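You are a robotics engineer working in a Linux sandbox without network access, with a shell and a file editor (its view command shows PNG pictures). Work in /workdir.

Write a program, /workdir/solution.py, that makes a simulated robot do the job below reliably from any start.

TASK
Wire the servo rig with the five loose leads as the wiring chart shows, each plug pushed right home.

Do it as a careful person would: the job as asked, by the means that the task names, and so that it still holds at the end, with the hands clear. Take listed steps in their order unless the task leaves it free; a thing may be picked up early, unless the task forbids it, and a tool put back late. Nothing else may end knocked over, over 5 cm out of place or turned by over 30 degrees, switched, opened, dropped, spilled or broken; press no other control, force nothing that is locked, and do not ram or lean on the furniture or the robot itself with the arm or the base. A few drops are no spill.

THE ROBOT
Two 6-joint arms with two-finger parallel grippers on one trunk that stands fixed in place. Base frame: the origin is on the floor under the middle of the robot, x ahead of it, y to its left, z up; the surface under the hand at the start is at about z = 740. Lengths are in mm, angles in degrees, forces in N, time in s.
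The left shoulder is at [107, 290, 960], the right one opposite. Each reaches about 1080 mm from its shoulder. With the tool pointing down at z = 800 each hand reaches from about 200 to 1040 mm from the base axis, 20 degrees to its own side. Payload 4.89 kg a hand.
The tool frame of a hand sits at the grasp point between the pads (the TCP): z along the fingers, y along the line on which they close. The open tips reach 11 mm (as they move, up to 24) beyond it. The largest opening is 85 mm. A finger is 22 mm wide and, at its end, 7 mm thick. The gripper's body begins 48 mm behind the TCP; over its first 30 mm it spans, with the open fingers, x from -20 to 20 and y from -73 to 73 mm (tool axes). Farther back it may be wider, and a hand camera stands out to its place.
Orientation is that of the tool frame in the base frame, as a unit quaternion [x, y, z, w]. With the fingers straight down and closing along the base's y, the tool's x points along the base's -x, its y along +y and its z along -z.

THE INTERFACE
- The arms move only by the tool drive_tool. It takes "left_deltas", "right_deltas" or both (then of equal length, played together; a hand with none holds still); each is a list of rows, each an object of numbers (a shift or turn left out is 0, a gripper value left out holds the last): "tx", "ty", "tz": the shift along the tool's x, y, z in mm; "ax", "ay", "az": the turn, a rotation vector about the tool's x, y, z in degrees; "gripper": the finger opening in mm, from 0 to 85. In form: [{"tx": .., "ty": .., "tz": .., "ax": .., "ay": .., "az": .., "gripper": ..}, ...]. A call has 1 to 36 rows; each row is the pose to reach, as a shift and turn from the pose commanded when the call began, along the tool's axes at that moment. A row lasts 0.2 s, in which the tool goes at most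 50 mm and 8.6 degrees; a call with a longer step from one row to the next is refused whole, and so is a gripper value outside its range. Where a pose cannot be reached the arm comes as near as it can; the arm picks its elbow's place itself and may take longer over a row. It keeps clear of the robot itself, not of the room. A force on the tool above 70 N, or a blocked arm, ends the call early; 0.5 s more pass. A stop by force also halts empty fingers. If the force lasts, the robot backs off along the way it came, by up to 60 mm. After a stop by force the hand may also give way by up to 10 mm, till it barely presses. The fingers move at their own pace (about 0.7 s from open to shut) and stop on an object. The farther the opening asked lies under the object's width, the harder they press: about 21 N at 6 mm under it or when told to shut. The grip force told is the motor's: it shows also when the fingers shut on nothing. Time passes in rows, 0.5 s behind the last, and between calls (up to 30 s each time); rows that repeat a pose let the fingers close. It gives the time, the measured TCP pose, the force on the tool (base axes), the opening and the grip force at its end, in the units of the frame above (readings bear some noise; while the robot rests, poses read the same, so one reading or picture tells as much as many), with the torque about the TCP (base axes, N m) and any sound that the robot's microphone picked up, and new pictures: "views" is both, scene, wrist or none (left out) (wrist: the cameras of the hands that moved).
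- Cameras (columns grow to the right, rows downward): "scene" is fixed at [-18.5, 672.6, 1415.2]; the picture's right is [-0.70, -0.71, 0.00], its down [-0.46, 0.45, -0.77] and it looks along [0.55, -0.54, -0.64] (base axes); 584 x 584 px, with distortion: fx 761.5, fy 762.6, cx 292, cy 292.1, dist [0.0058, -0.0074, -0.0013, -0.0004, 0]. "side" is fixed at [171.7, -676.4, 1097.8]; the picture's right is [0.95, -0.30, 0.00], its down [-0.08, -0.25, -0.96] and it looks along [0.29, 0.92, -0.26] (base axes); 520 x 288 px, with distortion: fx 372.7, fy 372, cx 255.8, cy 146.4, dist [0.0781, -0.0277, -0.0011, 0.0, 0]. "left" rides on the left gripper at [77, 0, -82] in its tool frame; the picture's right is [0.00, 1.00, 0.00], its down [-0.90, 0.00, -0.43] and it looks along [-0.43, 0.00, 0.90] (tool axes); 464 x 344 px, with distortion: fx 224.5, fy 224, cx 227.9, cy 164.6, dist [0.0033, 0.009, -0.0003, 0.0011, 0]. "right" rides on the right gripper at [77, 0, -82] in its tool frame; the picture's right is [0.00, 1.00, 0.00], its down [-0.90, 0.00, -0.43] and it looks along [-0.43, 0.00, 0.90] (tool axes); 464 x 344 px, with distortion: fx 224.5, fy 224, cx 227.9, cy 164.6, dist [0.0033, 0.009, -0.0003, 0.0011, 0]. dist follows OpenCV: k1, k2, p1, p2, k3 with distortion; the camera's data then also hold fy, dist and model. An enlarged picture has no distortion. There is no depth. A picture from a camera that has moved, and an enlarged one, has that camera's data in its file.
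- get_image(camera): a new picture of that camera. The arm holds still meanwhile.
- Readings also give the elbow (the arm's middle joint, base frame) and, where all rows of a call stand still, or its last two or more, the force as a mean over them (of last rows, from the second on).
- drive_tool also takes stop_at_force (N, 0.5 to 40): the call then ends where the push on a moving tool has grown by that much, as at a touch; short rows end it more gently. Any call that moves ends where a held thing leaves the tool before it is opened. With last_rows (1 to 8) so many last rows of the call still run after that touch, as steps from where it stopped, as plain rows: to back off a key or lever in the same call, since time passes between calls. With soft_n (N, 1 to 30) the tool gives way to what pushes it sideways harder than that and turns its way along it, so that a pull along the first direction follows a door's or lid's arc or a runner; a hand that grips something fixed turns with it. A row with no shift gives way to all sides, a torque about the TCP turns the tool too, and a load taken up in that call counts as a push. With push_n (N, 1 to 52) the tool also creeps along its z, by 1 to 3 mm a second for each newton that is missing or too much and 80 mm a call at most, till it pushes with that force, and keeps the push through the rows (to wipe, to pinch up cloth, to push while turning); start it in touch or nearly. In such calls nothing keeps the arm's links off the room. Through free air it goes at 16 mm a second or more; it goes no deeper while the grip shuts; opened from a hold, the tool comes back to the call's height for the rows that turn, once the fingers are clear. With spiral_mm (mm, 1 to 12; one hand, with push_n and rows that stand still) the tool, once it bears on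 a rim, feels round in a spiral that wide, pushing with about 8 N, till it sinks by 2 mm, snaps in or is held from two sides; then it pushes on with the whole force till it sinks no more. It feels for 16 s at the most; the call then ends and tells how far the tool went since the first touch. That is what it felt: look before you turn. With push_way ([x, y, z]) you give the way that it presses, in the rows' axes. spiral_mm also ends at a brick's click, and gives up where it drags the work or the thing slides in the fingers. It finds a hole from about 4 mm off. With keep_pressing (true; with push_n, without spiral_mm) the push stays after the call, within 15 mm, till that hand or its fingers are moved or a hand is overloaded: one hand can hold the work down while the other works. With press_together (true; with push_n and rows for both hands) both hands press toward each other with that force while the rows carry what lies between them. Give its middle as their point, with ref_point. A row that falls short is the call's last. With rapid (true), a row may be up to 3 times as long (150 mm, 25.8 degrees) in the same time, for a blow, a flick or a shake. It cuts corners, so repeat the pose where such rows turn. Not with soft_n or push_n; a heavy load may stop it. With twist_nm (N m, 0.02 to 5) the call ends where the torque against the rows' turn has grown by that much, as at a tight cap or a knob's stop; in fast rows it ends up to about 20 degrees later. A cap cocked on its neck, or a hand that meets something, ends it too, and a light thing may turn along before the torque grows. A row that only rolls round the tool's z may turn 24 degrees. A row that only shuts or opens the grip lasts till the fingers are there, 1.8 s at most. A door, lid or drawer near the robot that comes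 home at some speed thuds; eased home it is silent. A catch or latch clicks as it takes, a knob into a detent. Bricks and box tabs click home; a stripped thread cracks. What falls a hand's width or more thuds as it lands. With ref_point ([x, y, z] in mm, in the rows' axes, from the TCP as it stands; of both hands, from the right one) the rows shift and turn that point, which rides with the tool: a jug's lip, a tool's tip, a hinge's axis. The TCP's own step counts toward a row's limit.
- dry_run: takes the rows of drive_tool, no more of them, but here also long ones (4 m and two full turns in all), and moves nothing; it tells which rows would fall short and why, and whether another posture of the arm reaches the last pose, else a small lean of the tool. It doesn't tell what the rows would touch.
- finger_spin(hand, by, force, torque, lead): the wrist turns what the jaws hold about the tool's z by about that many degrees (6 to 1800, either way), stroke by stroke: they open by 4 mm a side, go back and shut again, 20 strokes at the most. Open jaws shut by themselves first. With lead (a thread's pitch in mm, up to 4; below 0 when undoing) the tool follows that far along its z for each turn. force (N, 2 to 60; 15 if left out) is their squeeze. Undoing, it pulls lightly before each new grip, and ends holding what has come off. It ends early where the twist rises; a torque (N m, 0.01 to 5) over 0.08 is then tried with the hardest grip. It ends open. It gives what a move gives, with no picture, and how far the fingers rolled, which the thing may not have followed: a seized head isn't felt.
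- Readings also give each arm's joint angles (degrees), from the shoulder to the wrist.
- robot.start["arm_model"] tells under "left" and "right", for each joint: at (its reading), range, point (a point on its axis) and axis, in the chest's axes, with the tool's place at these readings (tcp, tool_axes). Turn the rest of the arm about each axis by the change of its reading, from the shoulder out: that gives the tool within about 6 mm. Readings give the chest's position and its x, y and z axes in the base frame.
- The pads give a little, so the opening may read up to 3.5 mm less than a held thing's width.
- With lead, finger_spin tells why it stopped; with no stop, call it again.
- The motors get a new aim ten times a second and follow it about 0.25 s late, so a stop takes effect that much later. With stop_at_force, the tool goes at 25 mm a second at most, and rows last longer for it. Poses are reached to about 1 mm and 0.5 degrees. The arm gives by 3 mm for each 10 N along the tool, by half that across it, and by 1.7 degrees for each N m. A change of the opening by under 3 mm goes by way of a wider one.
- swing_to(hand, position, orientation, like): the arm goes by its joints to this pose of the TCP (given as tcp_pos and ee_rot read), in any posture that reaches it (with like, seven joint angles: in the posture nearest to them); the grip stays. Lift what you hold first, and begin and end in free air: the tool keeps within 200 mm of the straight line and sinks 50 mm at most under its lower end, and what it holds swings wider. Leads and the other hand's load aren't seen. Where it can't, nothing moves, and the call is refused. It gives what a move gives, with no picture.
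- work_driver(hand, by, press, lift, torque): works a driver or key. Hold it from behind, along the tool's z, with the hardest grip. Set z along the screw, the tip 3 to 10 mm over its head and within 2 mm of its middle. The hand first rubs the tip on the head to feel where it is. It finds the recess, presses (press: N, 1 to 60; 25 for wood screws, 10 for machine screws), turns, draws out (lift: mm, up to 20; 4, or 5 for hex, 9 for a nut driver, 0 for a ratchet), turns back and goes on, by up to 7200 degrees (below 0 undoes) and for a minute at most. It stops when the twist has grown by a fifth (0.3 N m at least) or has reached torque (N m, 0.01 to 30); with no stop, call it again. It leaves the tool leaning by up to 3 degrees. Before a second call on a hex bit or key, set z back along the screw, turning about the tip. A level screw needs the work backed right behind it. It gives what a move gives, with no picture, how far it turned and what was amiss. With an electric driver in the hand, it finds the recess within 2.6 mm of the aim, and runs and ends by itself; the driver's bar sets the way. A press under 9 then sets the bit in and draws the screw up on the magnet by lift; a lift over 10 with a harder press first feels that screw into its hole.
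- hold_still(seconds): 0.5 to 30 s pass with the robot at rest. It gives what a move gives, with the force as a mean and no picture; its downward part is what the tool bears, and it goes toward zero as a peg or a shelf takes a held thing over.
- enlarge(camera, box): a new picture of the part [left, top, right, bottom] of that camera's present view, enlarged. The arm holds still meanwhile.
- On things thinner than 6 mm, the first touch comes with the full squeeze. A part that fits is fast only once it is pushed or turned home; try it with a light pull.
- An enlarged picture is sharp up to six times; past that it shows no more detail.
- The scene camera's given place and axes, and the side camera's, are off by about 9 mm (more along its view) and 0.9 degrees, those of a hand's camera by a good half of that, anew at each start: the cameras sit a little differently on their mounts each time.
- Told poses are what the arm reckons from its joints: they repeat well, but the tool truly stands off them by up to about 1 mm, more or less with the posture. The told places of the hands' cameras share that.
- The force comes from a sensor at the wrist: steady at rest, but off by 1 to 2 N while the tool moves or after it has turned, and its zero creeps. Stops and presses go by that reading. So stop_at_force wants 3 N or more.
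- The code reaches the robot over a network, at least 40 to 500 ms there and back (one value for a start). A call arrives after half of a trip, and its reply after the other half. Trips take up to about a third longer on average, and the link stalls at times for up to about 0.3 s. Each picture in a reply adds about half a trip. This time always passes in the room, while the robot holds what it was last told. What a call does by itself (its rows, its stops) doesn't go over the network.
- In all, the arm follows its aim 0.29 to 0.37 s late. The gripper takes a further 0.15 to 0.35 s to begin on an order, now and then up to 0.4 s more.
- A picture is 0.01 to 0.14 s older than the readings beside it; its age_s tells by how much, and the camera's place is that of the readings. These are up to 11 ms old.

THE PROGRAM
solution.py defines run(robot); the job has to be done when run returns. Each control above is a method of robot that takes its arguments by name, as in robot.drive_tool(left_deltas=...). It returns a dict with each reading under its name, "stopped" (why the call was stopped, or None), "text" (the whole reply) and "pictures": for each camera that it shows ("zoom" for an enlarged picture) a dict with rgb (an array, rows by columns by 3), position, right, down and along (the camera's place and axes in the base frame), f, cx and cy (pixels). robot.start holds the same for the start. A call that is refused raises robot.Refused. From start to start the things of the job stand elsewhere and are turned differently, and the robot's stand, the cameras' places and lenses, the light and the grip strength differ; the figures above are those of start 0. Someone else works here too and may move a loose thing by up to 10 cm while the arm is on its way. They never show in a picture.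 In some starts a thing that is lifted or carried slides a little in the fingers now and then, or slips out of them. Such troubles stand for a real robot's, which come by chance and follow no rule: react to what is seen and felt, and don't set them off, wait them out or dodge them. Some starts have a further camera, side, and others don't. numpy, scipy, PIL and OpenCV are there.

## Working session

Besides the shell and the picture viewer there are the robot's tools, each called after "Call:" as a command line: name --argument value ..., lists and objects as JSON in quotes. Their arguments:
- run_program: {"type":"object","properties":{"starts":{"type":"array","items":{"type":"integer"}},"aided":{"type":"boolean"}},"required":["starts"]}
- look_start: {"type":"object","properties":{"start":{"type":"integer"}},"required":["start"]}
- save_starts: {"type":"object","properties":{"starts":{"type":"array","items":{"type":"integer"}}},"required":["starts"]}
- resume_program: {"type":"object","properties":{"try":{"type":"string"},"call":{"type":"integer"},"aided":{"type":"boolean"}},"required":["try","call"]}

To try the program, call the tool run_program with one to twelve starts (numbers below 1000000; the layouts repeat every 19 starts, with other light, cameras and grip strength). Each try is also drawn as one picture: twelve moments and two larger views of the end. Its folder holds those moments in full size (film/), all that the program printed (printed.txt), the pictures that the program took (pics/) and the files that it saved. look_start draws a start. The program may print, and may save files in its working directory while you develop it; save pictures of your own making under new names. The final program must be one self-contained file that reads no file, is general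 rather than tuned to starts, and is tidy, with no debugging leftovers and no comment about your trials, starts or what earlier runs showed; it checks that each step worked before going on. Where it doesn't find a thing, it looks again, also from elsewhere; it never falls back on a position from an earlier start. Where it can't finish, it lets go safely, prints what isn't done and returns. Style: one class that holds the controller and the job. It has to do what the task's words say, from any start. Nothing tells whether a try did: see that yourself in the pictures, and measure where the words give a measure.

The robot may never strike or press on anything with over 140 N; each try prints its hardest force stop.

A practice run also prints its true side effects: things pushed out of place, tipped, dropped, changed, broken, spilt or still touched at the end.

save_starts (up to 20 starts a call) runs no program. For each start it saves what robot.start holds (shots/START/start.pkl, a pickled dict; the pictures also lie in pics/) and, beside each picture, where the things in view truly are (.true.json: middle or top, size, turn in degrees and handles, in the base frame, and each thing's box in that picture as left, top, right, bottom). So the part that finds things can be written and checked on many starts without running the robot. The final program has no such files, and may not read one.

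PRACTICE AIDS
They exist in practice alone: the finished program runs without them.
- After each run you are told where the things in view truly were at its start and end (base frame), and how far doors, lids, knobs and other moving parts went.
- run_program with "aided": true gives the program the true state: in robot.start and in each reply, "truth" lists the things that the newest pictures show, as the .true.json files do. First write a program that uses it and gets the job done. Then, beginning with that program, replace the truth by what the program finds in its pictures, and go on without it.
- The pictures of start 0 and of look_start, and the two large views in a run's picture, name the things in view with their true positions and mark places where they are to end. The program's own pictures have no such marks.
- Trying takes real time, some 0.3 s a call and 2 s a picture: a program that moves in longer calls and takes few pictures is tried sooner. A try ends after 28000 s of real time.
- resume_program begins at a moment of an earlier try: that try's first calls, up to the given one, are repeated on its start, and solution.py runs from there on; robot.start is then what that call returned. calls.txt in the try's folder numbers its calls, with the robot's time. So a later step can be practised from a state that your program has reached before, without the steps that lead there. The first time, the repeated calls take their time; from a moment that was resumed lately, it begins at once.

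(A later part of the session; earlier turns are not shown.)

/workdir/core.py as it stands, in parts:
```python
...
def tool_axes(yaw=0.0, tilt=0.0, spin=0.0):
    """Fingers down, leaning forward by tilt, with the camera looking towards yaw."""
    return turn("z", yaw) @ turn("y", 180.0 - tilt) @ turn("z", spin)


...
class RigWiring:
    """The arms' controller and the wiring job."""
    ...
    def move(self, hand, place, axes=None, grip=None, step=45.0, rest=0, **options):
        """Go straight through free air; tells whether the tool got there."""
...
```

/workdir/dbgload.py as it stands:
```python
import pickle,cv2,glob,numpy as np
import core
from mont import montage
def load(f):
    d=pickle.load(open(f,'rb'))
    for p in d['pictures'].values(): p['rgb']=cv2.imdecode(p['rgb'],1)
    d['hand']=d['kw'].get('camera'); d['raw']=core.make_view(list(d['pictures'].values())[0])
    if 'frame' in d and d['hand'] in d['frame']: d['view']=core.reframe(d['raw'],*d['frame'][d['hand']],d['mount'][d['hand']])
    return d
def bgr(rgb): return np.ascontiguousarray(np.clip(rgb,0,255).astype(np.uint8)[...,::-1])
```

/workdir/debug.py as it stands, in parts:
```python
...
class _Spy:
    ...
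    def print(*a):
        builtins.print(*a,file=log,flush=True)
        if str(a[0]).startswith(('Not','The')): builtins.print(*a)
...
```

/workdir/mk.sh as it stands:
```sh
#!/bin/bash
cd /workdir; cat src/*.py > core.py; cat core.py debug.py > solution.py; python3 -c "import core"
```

```bash
cd /workdir && cat runs/020_start32/log.txt | head -150; cat lg.py; cat ed.py; cat resume.py
```

```text
  ranked [(12.1, 'CONTROLLER POWER>'), (12.3, 'CONTROLLER POWER>'), (14.1, 'STOP>')]
48 CONTROLLER POWER > [-55. 285.   5.] grip 3 2.0 28 room 30.0 snag 0.0 
  hover [ 0.6  1.1  0.  -1.1  0. ] 1.0
  down [-0.1  0.2 -0.1] [-0.2  0.4 -0.6]
  width 16.0
  lay down at [-195.  267.    7.  -26.    0.]
survey: blue margin 999 [23, 14, 1427]
  ranked [(9.9, 'ELBOW IN'), (10.2, 'SHOULDER OUT'), (11.0, 'BATTERY POWER>')]
96 ELBOW IN  [ -86. -181.    8.] grip 3 2.0 28 room 23.2 snag 0.0 
  hover [0.6 2.3 0.  0.3 0. ] 1.0
  down [-0.2  0.1  0.2] [-0.6 -0.5 -0.7]
  width 16.0
  slide -0.2 [-0.3 -0.2 -0.2]
  push -3.0 [-5.3  0.  -0.2] [-6.4  1.4  0.7] 
  push 6.5 [0.7 0.  0.1] [-19.4   2.    4.7] heard: snap
  check ELBOW IN 0.8
  ranked [(8.7, 'SHOULDER OUT'), (9.8, 'BATTERY POWER>'), (9.8, 'BATTERY POWER>')]
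141 SHOULDER OUT  [ -92. -108.   24.] grip 3 2.0 28 room 30.8 snag 0.0 
  hover [0.4 0.5 0.  0.5 0. ] 1.0
  down [-0.1 -0.1 -0.3] [-0.9 -0.   0.2]
  width 16.0
  high
  slide 0.7 [-0.5 -0.2 -0.1]
  push -3.0 [-5.5  0.2 -0.2] [-7.5  0.1  2.2] 
  push 6.5 [ 0.1  0.  -0.1] [-19.4   1.2   4.4] heard: snap
  check SHOULDER OUT 0.5
  ranked [(8.7, 'ELBOW OUT'), (9.1, 'STOP'), (9.1, 'BATTERY POWER')]
182 ELBOW OUT  [-123. -239.   22.] grip 3 2.0 28 room 28.7 snag 0.0 
  hover [1.  0.3 0.  0.7 0. ] 1.0
  down [-0.4  0.4  0.1] [-0.5 -0.1  0.5]
  width 16.0
  slide 0.6 [-0.1 -0.   0.4]
  push -3.0 [-5.1  0.   0.2] [-7.9  1.9  2.1] 
  push 6.5 [0.1 0.  0.2] [-20.3   2.5   5.5] heard: snap
  check ELBOW OUT 0.6
  ranked [(7.8, 'WRIST IN'), (8.6, 'BATTERY POWER>'), (8.6, 'BATTERY POWER>')]
219 WRIST IN  [ -81. -312.  -28.] grip 3 2.0 28 room 30.6 snag 0.0 
  hover [ 0.8  0.3  0.  -1.1  0. ] 1.0
  down [-0.5  0.2 -0.1] [ 0.2 -0.2 -0.5]
  width 16.0
  slide -0.2 [-0.8  0.5 -0.5]
  push -3.0 [-5.1  0.1  0. ] [-6.6 -0.7  1.6] 
  push 6.5 [ 0.7  0.2 -0.3] [-20.1   1.2   4.8] heard: snap
  check WRIST IN 0.6
  ranked [(8.1, 'BATTERY POWER'), (8.9, 'BATTERY POWER>'), (8.9, 'BATTERY POWER>')]
258 BATTERY POWER  [-98. 353. -18.] grip 3 2.0 28 room 29.1 snag 0.0 
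  hover [ 0.7 -0.1  0.  -0.8  0. ] 1.0
  down [-0.1  0.5  0. ] [0.1 0.1 0.1]
  width 16.0
  slide 0.4 [0.5 0.1 0. ]
  push -5.0 [-6.8 -0.  -0.3] [-3.7  1.1  0.7] 
  push 6.5 [ 0.1 -0.  -0.3] [-20.1   2.7   4.8] heard: snap
  check BATTERY POWER 0.9
  ranked [(7.6, 'STOP'), (9.4, 'STOP>'), (10.0, 'STOP>')]
298 STOP  [-100.  182.    7.] grip 3 2.0 28 room 30.2 snag 0.0 
  hover [ 1.1  1.   0.  -0.9  0. ] 1.0
  down [ 0.2 -0.2  0.2] [ 0.1 -0.4 -0.2]
  width 16.0
  slide 0.7 [-0.   0.4 -0.7]
  push -5.0 [-5.8 -0.3 -0.2] [-3.3  1.4  0.9] 
  push 6.5 [ 0.4 -0.3 -0.1] [-20.7   3.2   4.4] heard: snap
  check STOP 1.0
  ranked [(9.2, 'SHOULDER IN'), (9.3, 'CONTROLLER BUS>'), (9.6, 'CONTROLLER BUS>')]
336 SHOULDER IN  [-89. -34. -30.] grip 3 2.0 28 room 30.3 snag 0.0 
  hover [0.1 1.1 0.  0.  0. ] 1.0
  down [-0.2  0.2 -0.1] [ 0.4 -0.2  0.1]
  width 16.0
  slide -0.3 [-0.6  0.1 -0.4]
  push -3.0 [-5.2  0.5  0.1] [-7.4 -0.3 -0.6] 
  push 6.5 [0.3 0.6 0.2] [-19.4   1.1   4. ] heard: snap
  check SHOULDER IN 0.8
  check SHOULDER IN 0.7
  ranked [(5.9, 'CONTROLLER STOP>'), (6.6, 'CONTROLLER STOP'), (9.1, 'CONTROLLER STOP>')]
380 CONTROLLER STOP > [-87.  66. -57.] grip 3 2.0 28 room 32.7 snag 0.0 
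  hover [ 1.4  0.6  0.  -0.6  0. ] 1.0
  down [-0.8 -0.1  0.1] [0.5 0.  0.1]
  width 16.0
  lay down at [-120.  259.    7.  -23.    0.]
  ranked [(10.6, 'CONTROLLER BUS'), (10.6, 'CONTROLLER STOP'), (13.1, 'CONTROLLER BUS>')]
415 CONTROLLER BUS  [-48.  23.  12.] grip 3 2.0 28 room 26.2 snag 0.0 
  hover [-0.1  0.7  0.  -0.6  0. ] 1.0
  down [ 0.3 -0.1 -0.3] [ 0.3  0.4 -0.5]
  width 16.0
  slide -0.1 [ 0.1  0.1 -0.5]
  push -3.0 [-5.4  0.8  0. ] [-5.7 -0.1  0.7] 
  push 6.5 [0.2 0.6 0.2] [-19.8  -2.6   3.2] heard: snap
  check CONTROLLER BUS 0.5
  check SHOULDER IN 0.5
  ranked [(10.1, 'CONTROLLER STOP'), (12.6, 'CONTROLLER STOP>'), (12.7, 'CONTROLLER STOP>')]
460 CONTROLLER STOP  [-100.  252.   -0.] grip 3 2.0 28 room 7.6 snag 0.0 
  hover [ 0.8  0.3  0.  -0.1  0. ] 1.0
  down [ 0.4 -0.   0.5] [ 0.3 -0.5  0. ]
  width 16.0
  slide 0.3 [ 0.2 -0.2 -0.9]
  push -5.0 [-6.5  0.2 -0.3] [-5.3  0.2  2. ] 
  push 6.5 [-0.3  0.1 -0.4] [-21.2   0.5   4. ] heard: snap
  check CONTROLLER STOP 1.0
  ranked [(2.5, 'CONTROLLER POWER>'), (2.5, 'CONTROLLER POWER>'), (4.0, 'CONTROLLER POWER>')]
499 CONTROLLER POWER > [-276.  291. -158.] grip 3 2.0 28 room 30.6 snag 0.0 NOT FREE
  pull 6 [-233.  309.    0.] 24 to [-156.  343.] -1
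  width 16.0
  ranked [(3.5, 'CONTROLLER POWER>'), (3.5, 'CONTROLLER POWER>'), (3.5, 'CONTROLLER POWER>')]
513 CONTROLLER POWER > [-276.  291. -158.] grip 3 2.0 28 room 31.6 snag 0.0 NOT FREE
  pull 6 [-232.  309.    0.] 24 to [-155.  343.] -1
  width 16.0
  ranked [(4.5, 'CONTROLLER POWER>'), (4.5, 'CONTROLLER POWER>'), (4.5, 'CONTROLLER POWER>')]
528 CONTROLLER POWER > [-276.  291. -158.] grip 3 2.0 28 room 31.4 snag 0.0 NOT FREE
  pull 6 [-232.  309.    0.] 23 to [-154.  342.] 0
  width 16.0
  ranked [(5.5, 'CONTROLLER POWER>'), (5.5, 'CONTROLLER POWER>'), (7.0, 'CONTROLLER POWER>')]
544 CONTROLLER POWER > [-276.  291. -158.] grip 3 2.0 28 room 31.1 snag 0.0 NOT FREE
  pull 6 [-233.  308.    0.] 24 to [-155.  343.] -1
  width 16.0
  ranked [(6.5, 'CONTROLLER POWER>'), (6.5, 'CONTROLLER POWER>'), (6.5, 'CONTROLLER POWER>')]
560 CONTROLLER POWER > [-276.  291. -158.] grip 3 2.0 28 room 31.7 snag 0.0 NOT FREE
  pull 6 [-232.  309.    0.] 21 to [-152.  339.] 0
  width 16.0
  ranked [(7.5, 'CONTROLLER POWER>'), (7.5, 'CONTROLLER POWER>'), (9.0, 'CONTROLLER POWER>')]
574 CONTROLLER POWER > [-276.  291. -158.] grip 3 2.0 28 room 31.2 snag 0.0 NOT FREE
  pull 6 [-233.  308.    0.] 24 to [-155.  343.] -1
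  width 16.0
  ranked [(8.5, 'CONTROLLER POWER>'), (8.5, 'CONTROLLER POWER>'), (10.0, 'CONTROLLER POWER>')]
589 CONTROLLER POWER > [-276.  291. -158.] grip 3 2.0 28 room 30.6 snag 0.0 NOT FREE
  pull 6 [-233.  308.    0.] 24 to [-155.  343.] -1
  width 16.0
  ranked [(9.5, 'CONTROLLER POWER>'), (9.5, 'CONTROLLER POWER>'), (9.5, 'CONTROLLER POWER>')]
605 CONTROLLER POWER > [-276.  291. -158.] grip 3 2.0 28 room 30.6 snag 0.0 NOT FREE
  pull 6 [-233.  309.    0.] 24 to [-155.  343.] 0
  width 16.0
  ranked [(10.5, 'CONTROLLER POWER>'), (10.5, 'CONTROLLER POWER>'), (10.5, 'CONTROLLER POWER>')]
620 CONTROLLER POWER > [-276.  291. -158.] grip 3 2.0 28 room 31.9 snag 0.0 NOT FREE
  pull 6 [-232.  309.    0.] 21 to [-153.  339.] 1
  width 16.0
  ranked [(11.5, 'CONTROLLER POWER>'), (11.5, 'CONTROLLER POWER>'), (13.0, 'CONTROLLER POWER>')]
636 CONTROLLER POWER > [-276.  291. -158.] grip 3 2.0 28 room 30.7 snag 0.0 NOT FREE
  pull 6 [-233.  308.    0.] 24 to [-155.  343.] -1
  width 16.0
  ranked [(12.5, 'CONTROLLER POWER>'), (12.5, 'CONTROLLER POWER>'), (12.5, 'CONTROLLER POWER>')]
652 CONTROLLER POWER > [-276.  291. -158.] grip 3 2.0 28 room 30.5 snag 0.0 NOT FREE
  pull 6 [-233.  308.    0.] 24 to [-155.  343.] -1
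  width 16.0
  ranked [(13.5, 'CONTROLLER POWER>'), (13.5, 'CONTROLLER POWER>'), (15.0, 'CONTROLLER POWER>')]
667 CONTROLLER POWER > [-276.  291. -158.] grip 3 2.0 28 room 31.4 snag 0.0 NOT FREE
  pull 6 [-232.  308.    0.] 24 to [-155.  343.] -1
  width 16.0
  ranked [(14.5, 'CONTROLLER POWER>'), (14.5, 'CONTROLLER POWER>'), (14.5, 'CONTROLLER POWER>')]
684 CONTROLLER POWER > [-276.  291. -158.] grip 3 2.0 28 room 30.7 snag 0.0 NOT FREE
  pull 6 [-233.  309.    0.] 24 to [-155.  343.] -1
  width 16.0
Not done: no plug is home in CONTROLLER POWER.
"""one line per run: steps and oddities"""
import sys,re,glob
def short(g): return g.replace('CONTROLLER ','C').replace('SHOULDER ','S').replace('ELBOW ','E').replace('WRIST ','W').replace('BATTERY POWER','BAT').strip()
for d in sys.argv[1:]:
    out=[]
    for l in open(d+'/log.txt'):
        m=re.match(r'(\d+) ([A-Z ]+?) (>?) ?\[.*room (\S+) snag (\S+) ?(NOT FREE)?',l)
        if m:
            out.append(short(m[2])+m[3]+('(r%s)'%m[4] if float(m[4])<4 else '')+('(s%s)'%m[5] if float(m[5])>0 else '')+('!NF' if m[6] else '')); continue
        t=l.split()
        if t[0]=='slide' and not -1.0<float(t[1])<1.5: out.append('[slide %s]'%t[1])
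        elif t[0]=='width' and not 15.5<float(t[1])<16.5: out.append('[w %s]'%t[1])
        elif t[0]=='check' and float(t[-1])>1.3: out.append('[chk %s %s]'%(short(' '.join(t[1:-1])),t[-1]))
        elif t[0] in('STOPPED','high','spiral','pull','roll','not','survey:','Not','The'): out.append('['+' '.join(t[:1 if t[0] in('pull','spiral') else 5])+']')
        elif t[0]=='hover':
            v=[float(x) for x in re.findall(r'-?\d+\.?\d*',l)]
            if max(map(abs,v[:2]))>4 or v[-1]<0.9: out.append('[hover %s %s %s]'%(v[0],v[1],v[-1]))
        elif t[0]=='down':
            v=[float(x) for x in re.findall(r'-?\d+\.?\d*',l)]
            if v[2]>1.5: out.append('[down %s]'%v[2])
        elif t[0]=='push' and float(t[1])>0 and 'snap' not in l: out.append('[nosnap]')
    print(d.split('/')[-1],' '.join(out))
def sub(f,a,b,n=1):
    s=open(f).read(); assert s.count(a)==n,(f,a,s.count(a)); open(f,'w').write(s.replace(a,b))
H='src/00_head.py'; G='src/10_geo.py'; L='src/20_leads.py'; P='src/30_plan.py'; C='src/50_ctl.py'; J='src/60_job.py'
"""resume.py run call [max cycles]: solution that goes on from the survey after that call"""
from dbgload import *
import sys,subprocess
subprocess.run('./mk.sh')
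num=lambda f:int(f.split('/p')[-1].split('_')[0])
d,call=sys.argv[1],int(sys.argv[2])
f=[f for f in sorted(glob.glob(d+'/p*_survey.pkl'),key=num) if num(f)>call][0]
x=load(f); print(f,x['hand'],x['seated'])
A=lambda a:'np.array(%r)'%(np.asarray(a).tolist(),)
src=open('solution.py').read()
src=src.replace("    j.run()\n",f'''    j.frame={{{",".join(f"{h!r}:({A(v[0])},{A(v[1])})" for h,v in x['frame'].items())}}}
    j.mount={{{",".join(f"{h!r}:{A(v)}" for h,v in x['mount'].items())}}}
    j.seated={x['seated']!r}; j.hand={x['hand']!r}; spy.n={call}
    for _ in range({sys.argv[3] if len(sys.argv)>3 else 12}):
        j.survey()
        if not j.undone() or not j.take_step(): break
    else: j.survey()
    print('seated',len(j.seated),j.sitting_out)
''')
open('solution.py','w').write(src)
```

```bash
cd /workdir && ls shots | head -30; python3 - <<'E'
import pickle,glob,numpy as np
for f in sorted(glob.glob('shots/*/start.pkl'),key=lambda f:int(f.split('/')[1])):
    s=pickle.load(open(f,'rb'))
    m=s['arm_model']
    print(f.split('/')[1],s['chest position'],np.round(np.array(s['chest axes'])[0],3),m['left']['point'][0],m['right']['point'][0],m['left']['range'][3],m['left']['range'][4])
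s=pickle.load(open('shots/0/start.pkl','rb'))
print(s['arm_model']['left'])
E
```

```text
0
1
10
11
12
13
14
15
16
17
18
2
3
4
5
6
7
8
9
0 [-0.0, -0.2, 960.0] [1. 0. 0.] [60.0, 420.0, 0.0] [60.0, -420.0, 0.0] [2.0, 164.0] [-66.0, 273.0]
1 [0.1, 0.1, 960.0] [1. 0. 0.] [60.0, 420.0, 0.0] [60.0, -420.0, 0.0] [2.0, 164.0] [-66.0, 273.0]
2 [0.0, 0.1, 960.0] [1. 0. 0.] [60.0, 420.0, 0.0] [60.0, -420.0, 0.0] [2.0, 164.0] [-66.0, 273.0]
3 [0.1, -0.1, 960.0] [1. 0. 0.] [60.0, 420.0, 0.0] [60.0, -420.0, 0.0] [2.0, 164.0] [-66.0, 273.0]
4 [0.1, -0.0, 959.9] [1. 0. 0.] [60.0, 420.0, 0.0] [60.0, -420.0, 0.0] [2.0, 164.0] [-66.0, 273.0]
5 [0.1, 0.1, 960.2] [1. 0. 0.] [60.0, 420.0, 0.0] [60.0, -420.0, 0.0] [2.0, 164.0] [-66.0, 273.0]
6 [0.0, 0.1, 960.0] [1. 0. 0.] [60.0, 420.0, 0.0] [60.0, -420.0, 0.0] [2.0, 164.0] [-66.0, 273.0]
7 [-0.1, 0.1, 959.9] [1. 0. 0.] [60.0, 420.0, 0.0] [60.0, -420.0, 0.0] [2.0, 164.0] [-66.0, 273.0]
8 [0.1, 0.1, 960.0] [1. 0. 0.] [60.0, 420.0, 0.0] [60.0, -420.0, 0.0] [2.0, 164.0] [-66.0, 273.0]
9 [-0.1, 0.1, 960.0] [1. 0. 0.] [60.0, 420.0, 0.0] [60.0, -420.0, 0.0] [2.0, 164.0] [-66.0, 273.0]
10 [-0.1, -0.1, 960.0] [1. 0. 0.] [60.0, 420.0, 0.0] [60.0, -420.0, 0.0] [2.0, 164.0] [-66.0, 273.0]
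11 [-0.1, 0.2, 960.0] [1. 0. 0.] [60.0, 420.0, 0.0] [60.0, -420.0, 0.0] [2.0, 164.0] [-66.0, 273.0]
12 [-0.1, -0.1, 960.1] [1. 0. 0.] [60.0, 420.0, 0.0] [60.0, -420.0, 0.0] [2.0, 164.0] [-66.0, 273.0]
13 [0.1, -0.1, 960.0] [1. 0. 0.] [60.0, 420.0, 0.0] [60.0, -420.0, 0.0] [2.0, 164.0] [-66.0, 273.0]
14 [-0.1, 0.3, 960.0] [1. 0. 0.] [60.0, 420.0, 0.0] [60.0, -420.0, 0.0] [2.0, 164.0] [-66.0, 273.0]
15 [0.0, 0.0, 960.1] [1. 0. 0.] [60.0, 420.0, 0.0] [60.0, -420.0, 0.0] [2.0, 164.0] [-66.0, 273.0]
16 [0.0, -0.1, 960.0] [1. 0. 0.] [60.0, 420.0, 0.0] [60.0, -420.0, 0.0] [2.0, 164.0] [-66.0, 273.0]
17 [0.0, 0.0, 960.0] [1. 0. 0.] [60.0, 420.0, 0.0] [60.0, -420.0, 0.0] [2.0, 164.0] [-66.0, 273.0]
18 [-0.1, -0.0, 960.1] [1. 0. 0.] [60.0, 420.0, 0.0] [60.0, -420.0, 0.0] [2.0, 164.0] [-66.0, 273.0]
{'at': [-19.91, -10.01, 0.0, 109.76, 99.75, 90.02, -19.9], 'range': [[-170.0, 170.0], [-95.0, 112.0], [0.0, 0.0], [2.0, 164.0], [-66.0, 273.0], [-170.0, 170.0], [-175.0, 175.0]], 'point': [[60.0, 420.0, 0.0], [107.0, 290.2, 0.0], [107.0, 290.2, 0.0], [-7.1, 388.3, 418.5], [356.2, 519.8, 352.1], [399.4, 400.4, 352.1], [493.4, 434.5, 252.1]], 'axis': [[0.0, 0.0, -1.0], [-0.3405, 0.9402, 0.0], [0.0, 0.0, 0.0], [-0.3405, 0.9402, 0.0], [0.3405, -0.9402, 0.0], [0.9402, 0.3405, 0.0], [0.0001, -0.0003, 1.0]], 'slides': [False, False, False, False, False, False, False], 'tcp': [493.4, 434.5, 110.1], 'tool_axes': [[-1.0, -0.0001, 0.0001], [-0.0001, 1.0, 0.0003], [-0.0001, 0.0003, -1.0]]}
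```

```bash
cd /workdir && cat > explore.py <<'E'


def run(robot):
    j=RigWiring(robot)
    j.move('right',(400,-550,1040),tool_axes())
    j.move('left',(300,0,1138),tool_axes())
    kinds={}
    for yaw in (0,70,-70):
        print('yaw',yaw,'x:',list(range(200,401,25)))
        for y in range(-490,561,70):
            line=''
            for x in range(200,401,25):
                start,tool=j.aim['left']
                rows=[]
                for z in (835,764):
                    shift=(np.array([x,y,z])-start)@tool
                    rot=Rotation.from_matrix(tool.T@tool_axes(yaw)).as_rotvec(degrees=True)
                    rows.append(dict(zip(("tx","ty","tz","ax","ay","az"),map(float,np.r_[shift,rot]))))
                t=robot.dry_run(left_deltas=rows)['text']
                if 'every row is in reach' in t: line+='.'
                else:
                    k=t.split('(')[1].split(';')[0]
                    line+=kinds.setdefault(k,chr(97+len(kinds)))
            print('%5d'%y,line)
    print(kinds)
E
cat core.py explore.py > solution.py
```

```text
(no output)
```

Call:
run_program --starts '[32]' --aided true

```text
start 32: the program ran to its end; ended at 29 s after 434 calls; force stops 0; side effects: none; picture: runs/022_start32/film.png
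truly, at the start (base frame, mm): yellow lead middle [310.0, 115.0, 744.0]; yellow plug middle [411.0, 183.0, 747.0], turned -84.0 degrees; yellow plug middle [424.0, 73.0, 747.0], turned -83.0 degrees; red lead middle [360.0, 314.0, 743.0]; red plug middle [451.0, 356.0, 747.0], turned -86.0 degrees; red plug middle [456.0, 286.0, 747.0], turned -86.0 degrees; blue lead middle [358.0, 44.0, 743.0]; blue plug middle [456.0, 27.0, 747.0], turned -120.0 degrees; blue plug middle [420.0, -33.0, 747.0], turned -120.0 degrees; blue lead middle [327.0, -157.0, 743.0]; blue plug middle [414.0, -109.0, 747.0], turned -82.0 degrees; blue plug middle [424.0, -179.0, 747.0], turned -82.0 degrees; blue lead middle [314.0, -306.0, 743.0]; blue plug middle [387.0, -239.0, 747.0], turned -68.0 degrees; blue plug middle [413.0, -303.0, 747.0], turned -68.0 degrees; rig stop button middle [548.0, 335.0, 813.0], slid to -0.0 (shut 0.0, open 5.0)
truly, at the end (base frame, mm): yellow lead middle [310.0, 115.0, 744.0]; yellow plug middle [411.0, 183.0, 747.0], turned -84.0 degrees; yellow plug middle [424.0, 73.0, 747.0], turned -83.0 degrees; red lead middle [360.0, 314.0, 743.0]; red plug middle [451.0, 356.0, 747.0], turned -86.0 degrees; red plug middle [456.0, 286.0, 747.0], turned -86.0 degrees; blue lead middle [358.0, 44.0, 743.0]; blue plug middle [456.0, 27.0, 747.0], turned -120.0 degrees; blue plug middle [420.0, -33.0, 747.0], turned -120.0 degrees; blue lead middle [327.0, -157.0, 743.0]; blue plug middle [414.0, -109.0, 747.0], turned -82.0 degrees; blue plug middle [424.0, -179.0, 747.0], turned -82.0 degrees; blue lead middle [314.0, -306.0, 743.0]; blue plug middle [387.0, -239.0, 747.0], turned -68.0 degrees; blue plug middle [413.0, -303.0, 747.0], turned -68.0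 degrees
truly, parts that move: rig stop button slides from 0 (shut) to 5 (open) mm: -0 at the start, -0 to -0 on the way, -0 at the end
yaw 0 x: [200, 225, 250, 275, 300, 325, 350, 375, 400]
 -490 aaaaabbbb
 -420 aaaaaa...
 -350 aaaaaa...
 -280 aaaaaa...
 -210 aa.......
 -140 .........
  -70 .........
    0 .........
   70 .........
  140 .........
  210 cc.......
  280 ddcc.....
  350 ddddc....
  420 ddddcc...
  490 ddddc....
  560 dddc.....
yaw 70 x: [200, 225, 250, 275, 300, 325, 350, 375, 400]
 -490 aaaaabbbb
 -420 aaaaa....
 -350 aaaaa....
 -280 aaaa.....
 -210 aaaa.....
 -140 cc.......
  -70 cc.......
    0 cc.......
   70 cc.......
  140 cc.......
  210 cc.......
  280 ddcc.....
  350 ddddc....
  420 ddddcc...
  490 ddddc....
  560 dddc.....
yaw -70 x: [200, 225, 250, 275, 300, 325, 350, 375, 400]
 -490 aaaabbbbb
 -420 aaaaa....
 -350 aaaaa....
 -280 aaaa.....
 -210 ac.......
 -140 cc.......
  -70 cc.......
    0 cc.......
   70 cc.......
  140 cc.......
  210 cc.......
  280 ddcc.....
  350 ddddc....
  420 ddddcc...
  490 ddddc....
  560 dddc.....
{'row 1: the arm would meet the other arm': 'a', 'row 1: joint 3 at its end ': 'b', "row 2: the arm would meet the robot's body": 'c', "row 1: the arm would meet the robot's body": 'd'}
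```

```bash
cd /workdir && cat sv2.py | head -40; export OMP_NUM_THREADS=1 OPENBLAS_NUM_THREADS=1; python3 sv2.py 0.8 "020_start32:8,9,10,11,12,13"
```

```text
"""montage of surveys from several runs: sv2.py scale run:list ..."""
from t11 import *
scale=float(sys.argv[1]); ims=[];lab=[]
for arg in sys.argv[2:]:
    d,r=arg.split(':'); pr=pairs(d)
    for k in eval(r):
        if k>=len(pr): break
        ds=[load(f) for f in pr[k]]
        top=top_view([x['view'] for x in ds],np.arange(-330,30.),np.arange(-440,460.),4.0)
        ims.append(bgr(top.rgb)[::-1,::-1]); lab.append(f"{d[4:]} {k} t{ds[0]['reading']['clock']:.0f}")
cv2.imwrite('v/a.png',montage(ims,int(1650//(900*scale)),scale,lab))
```

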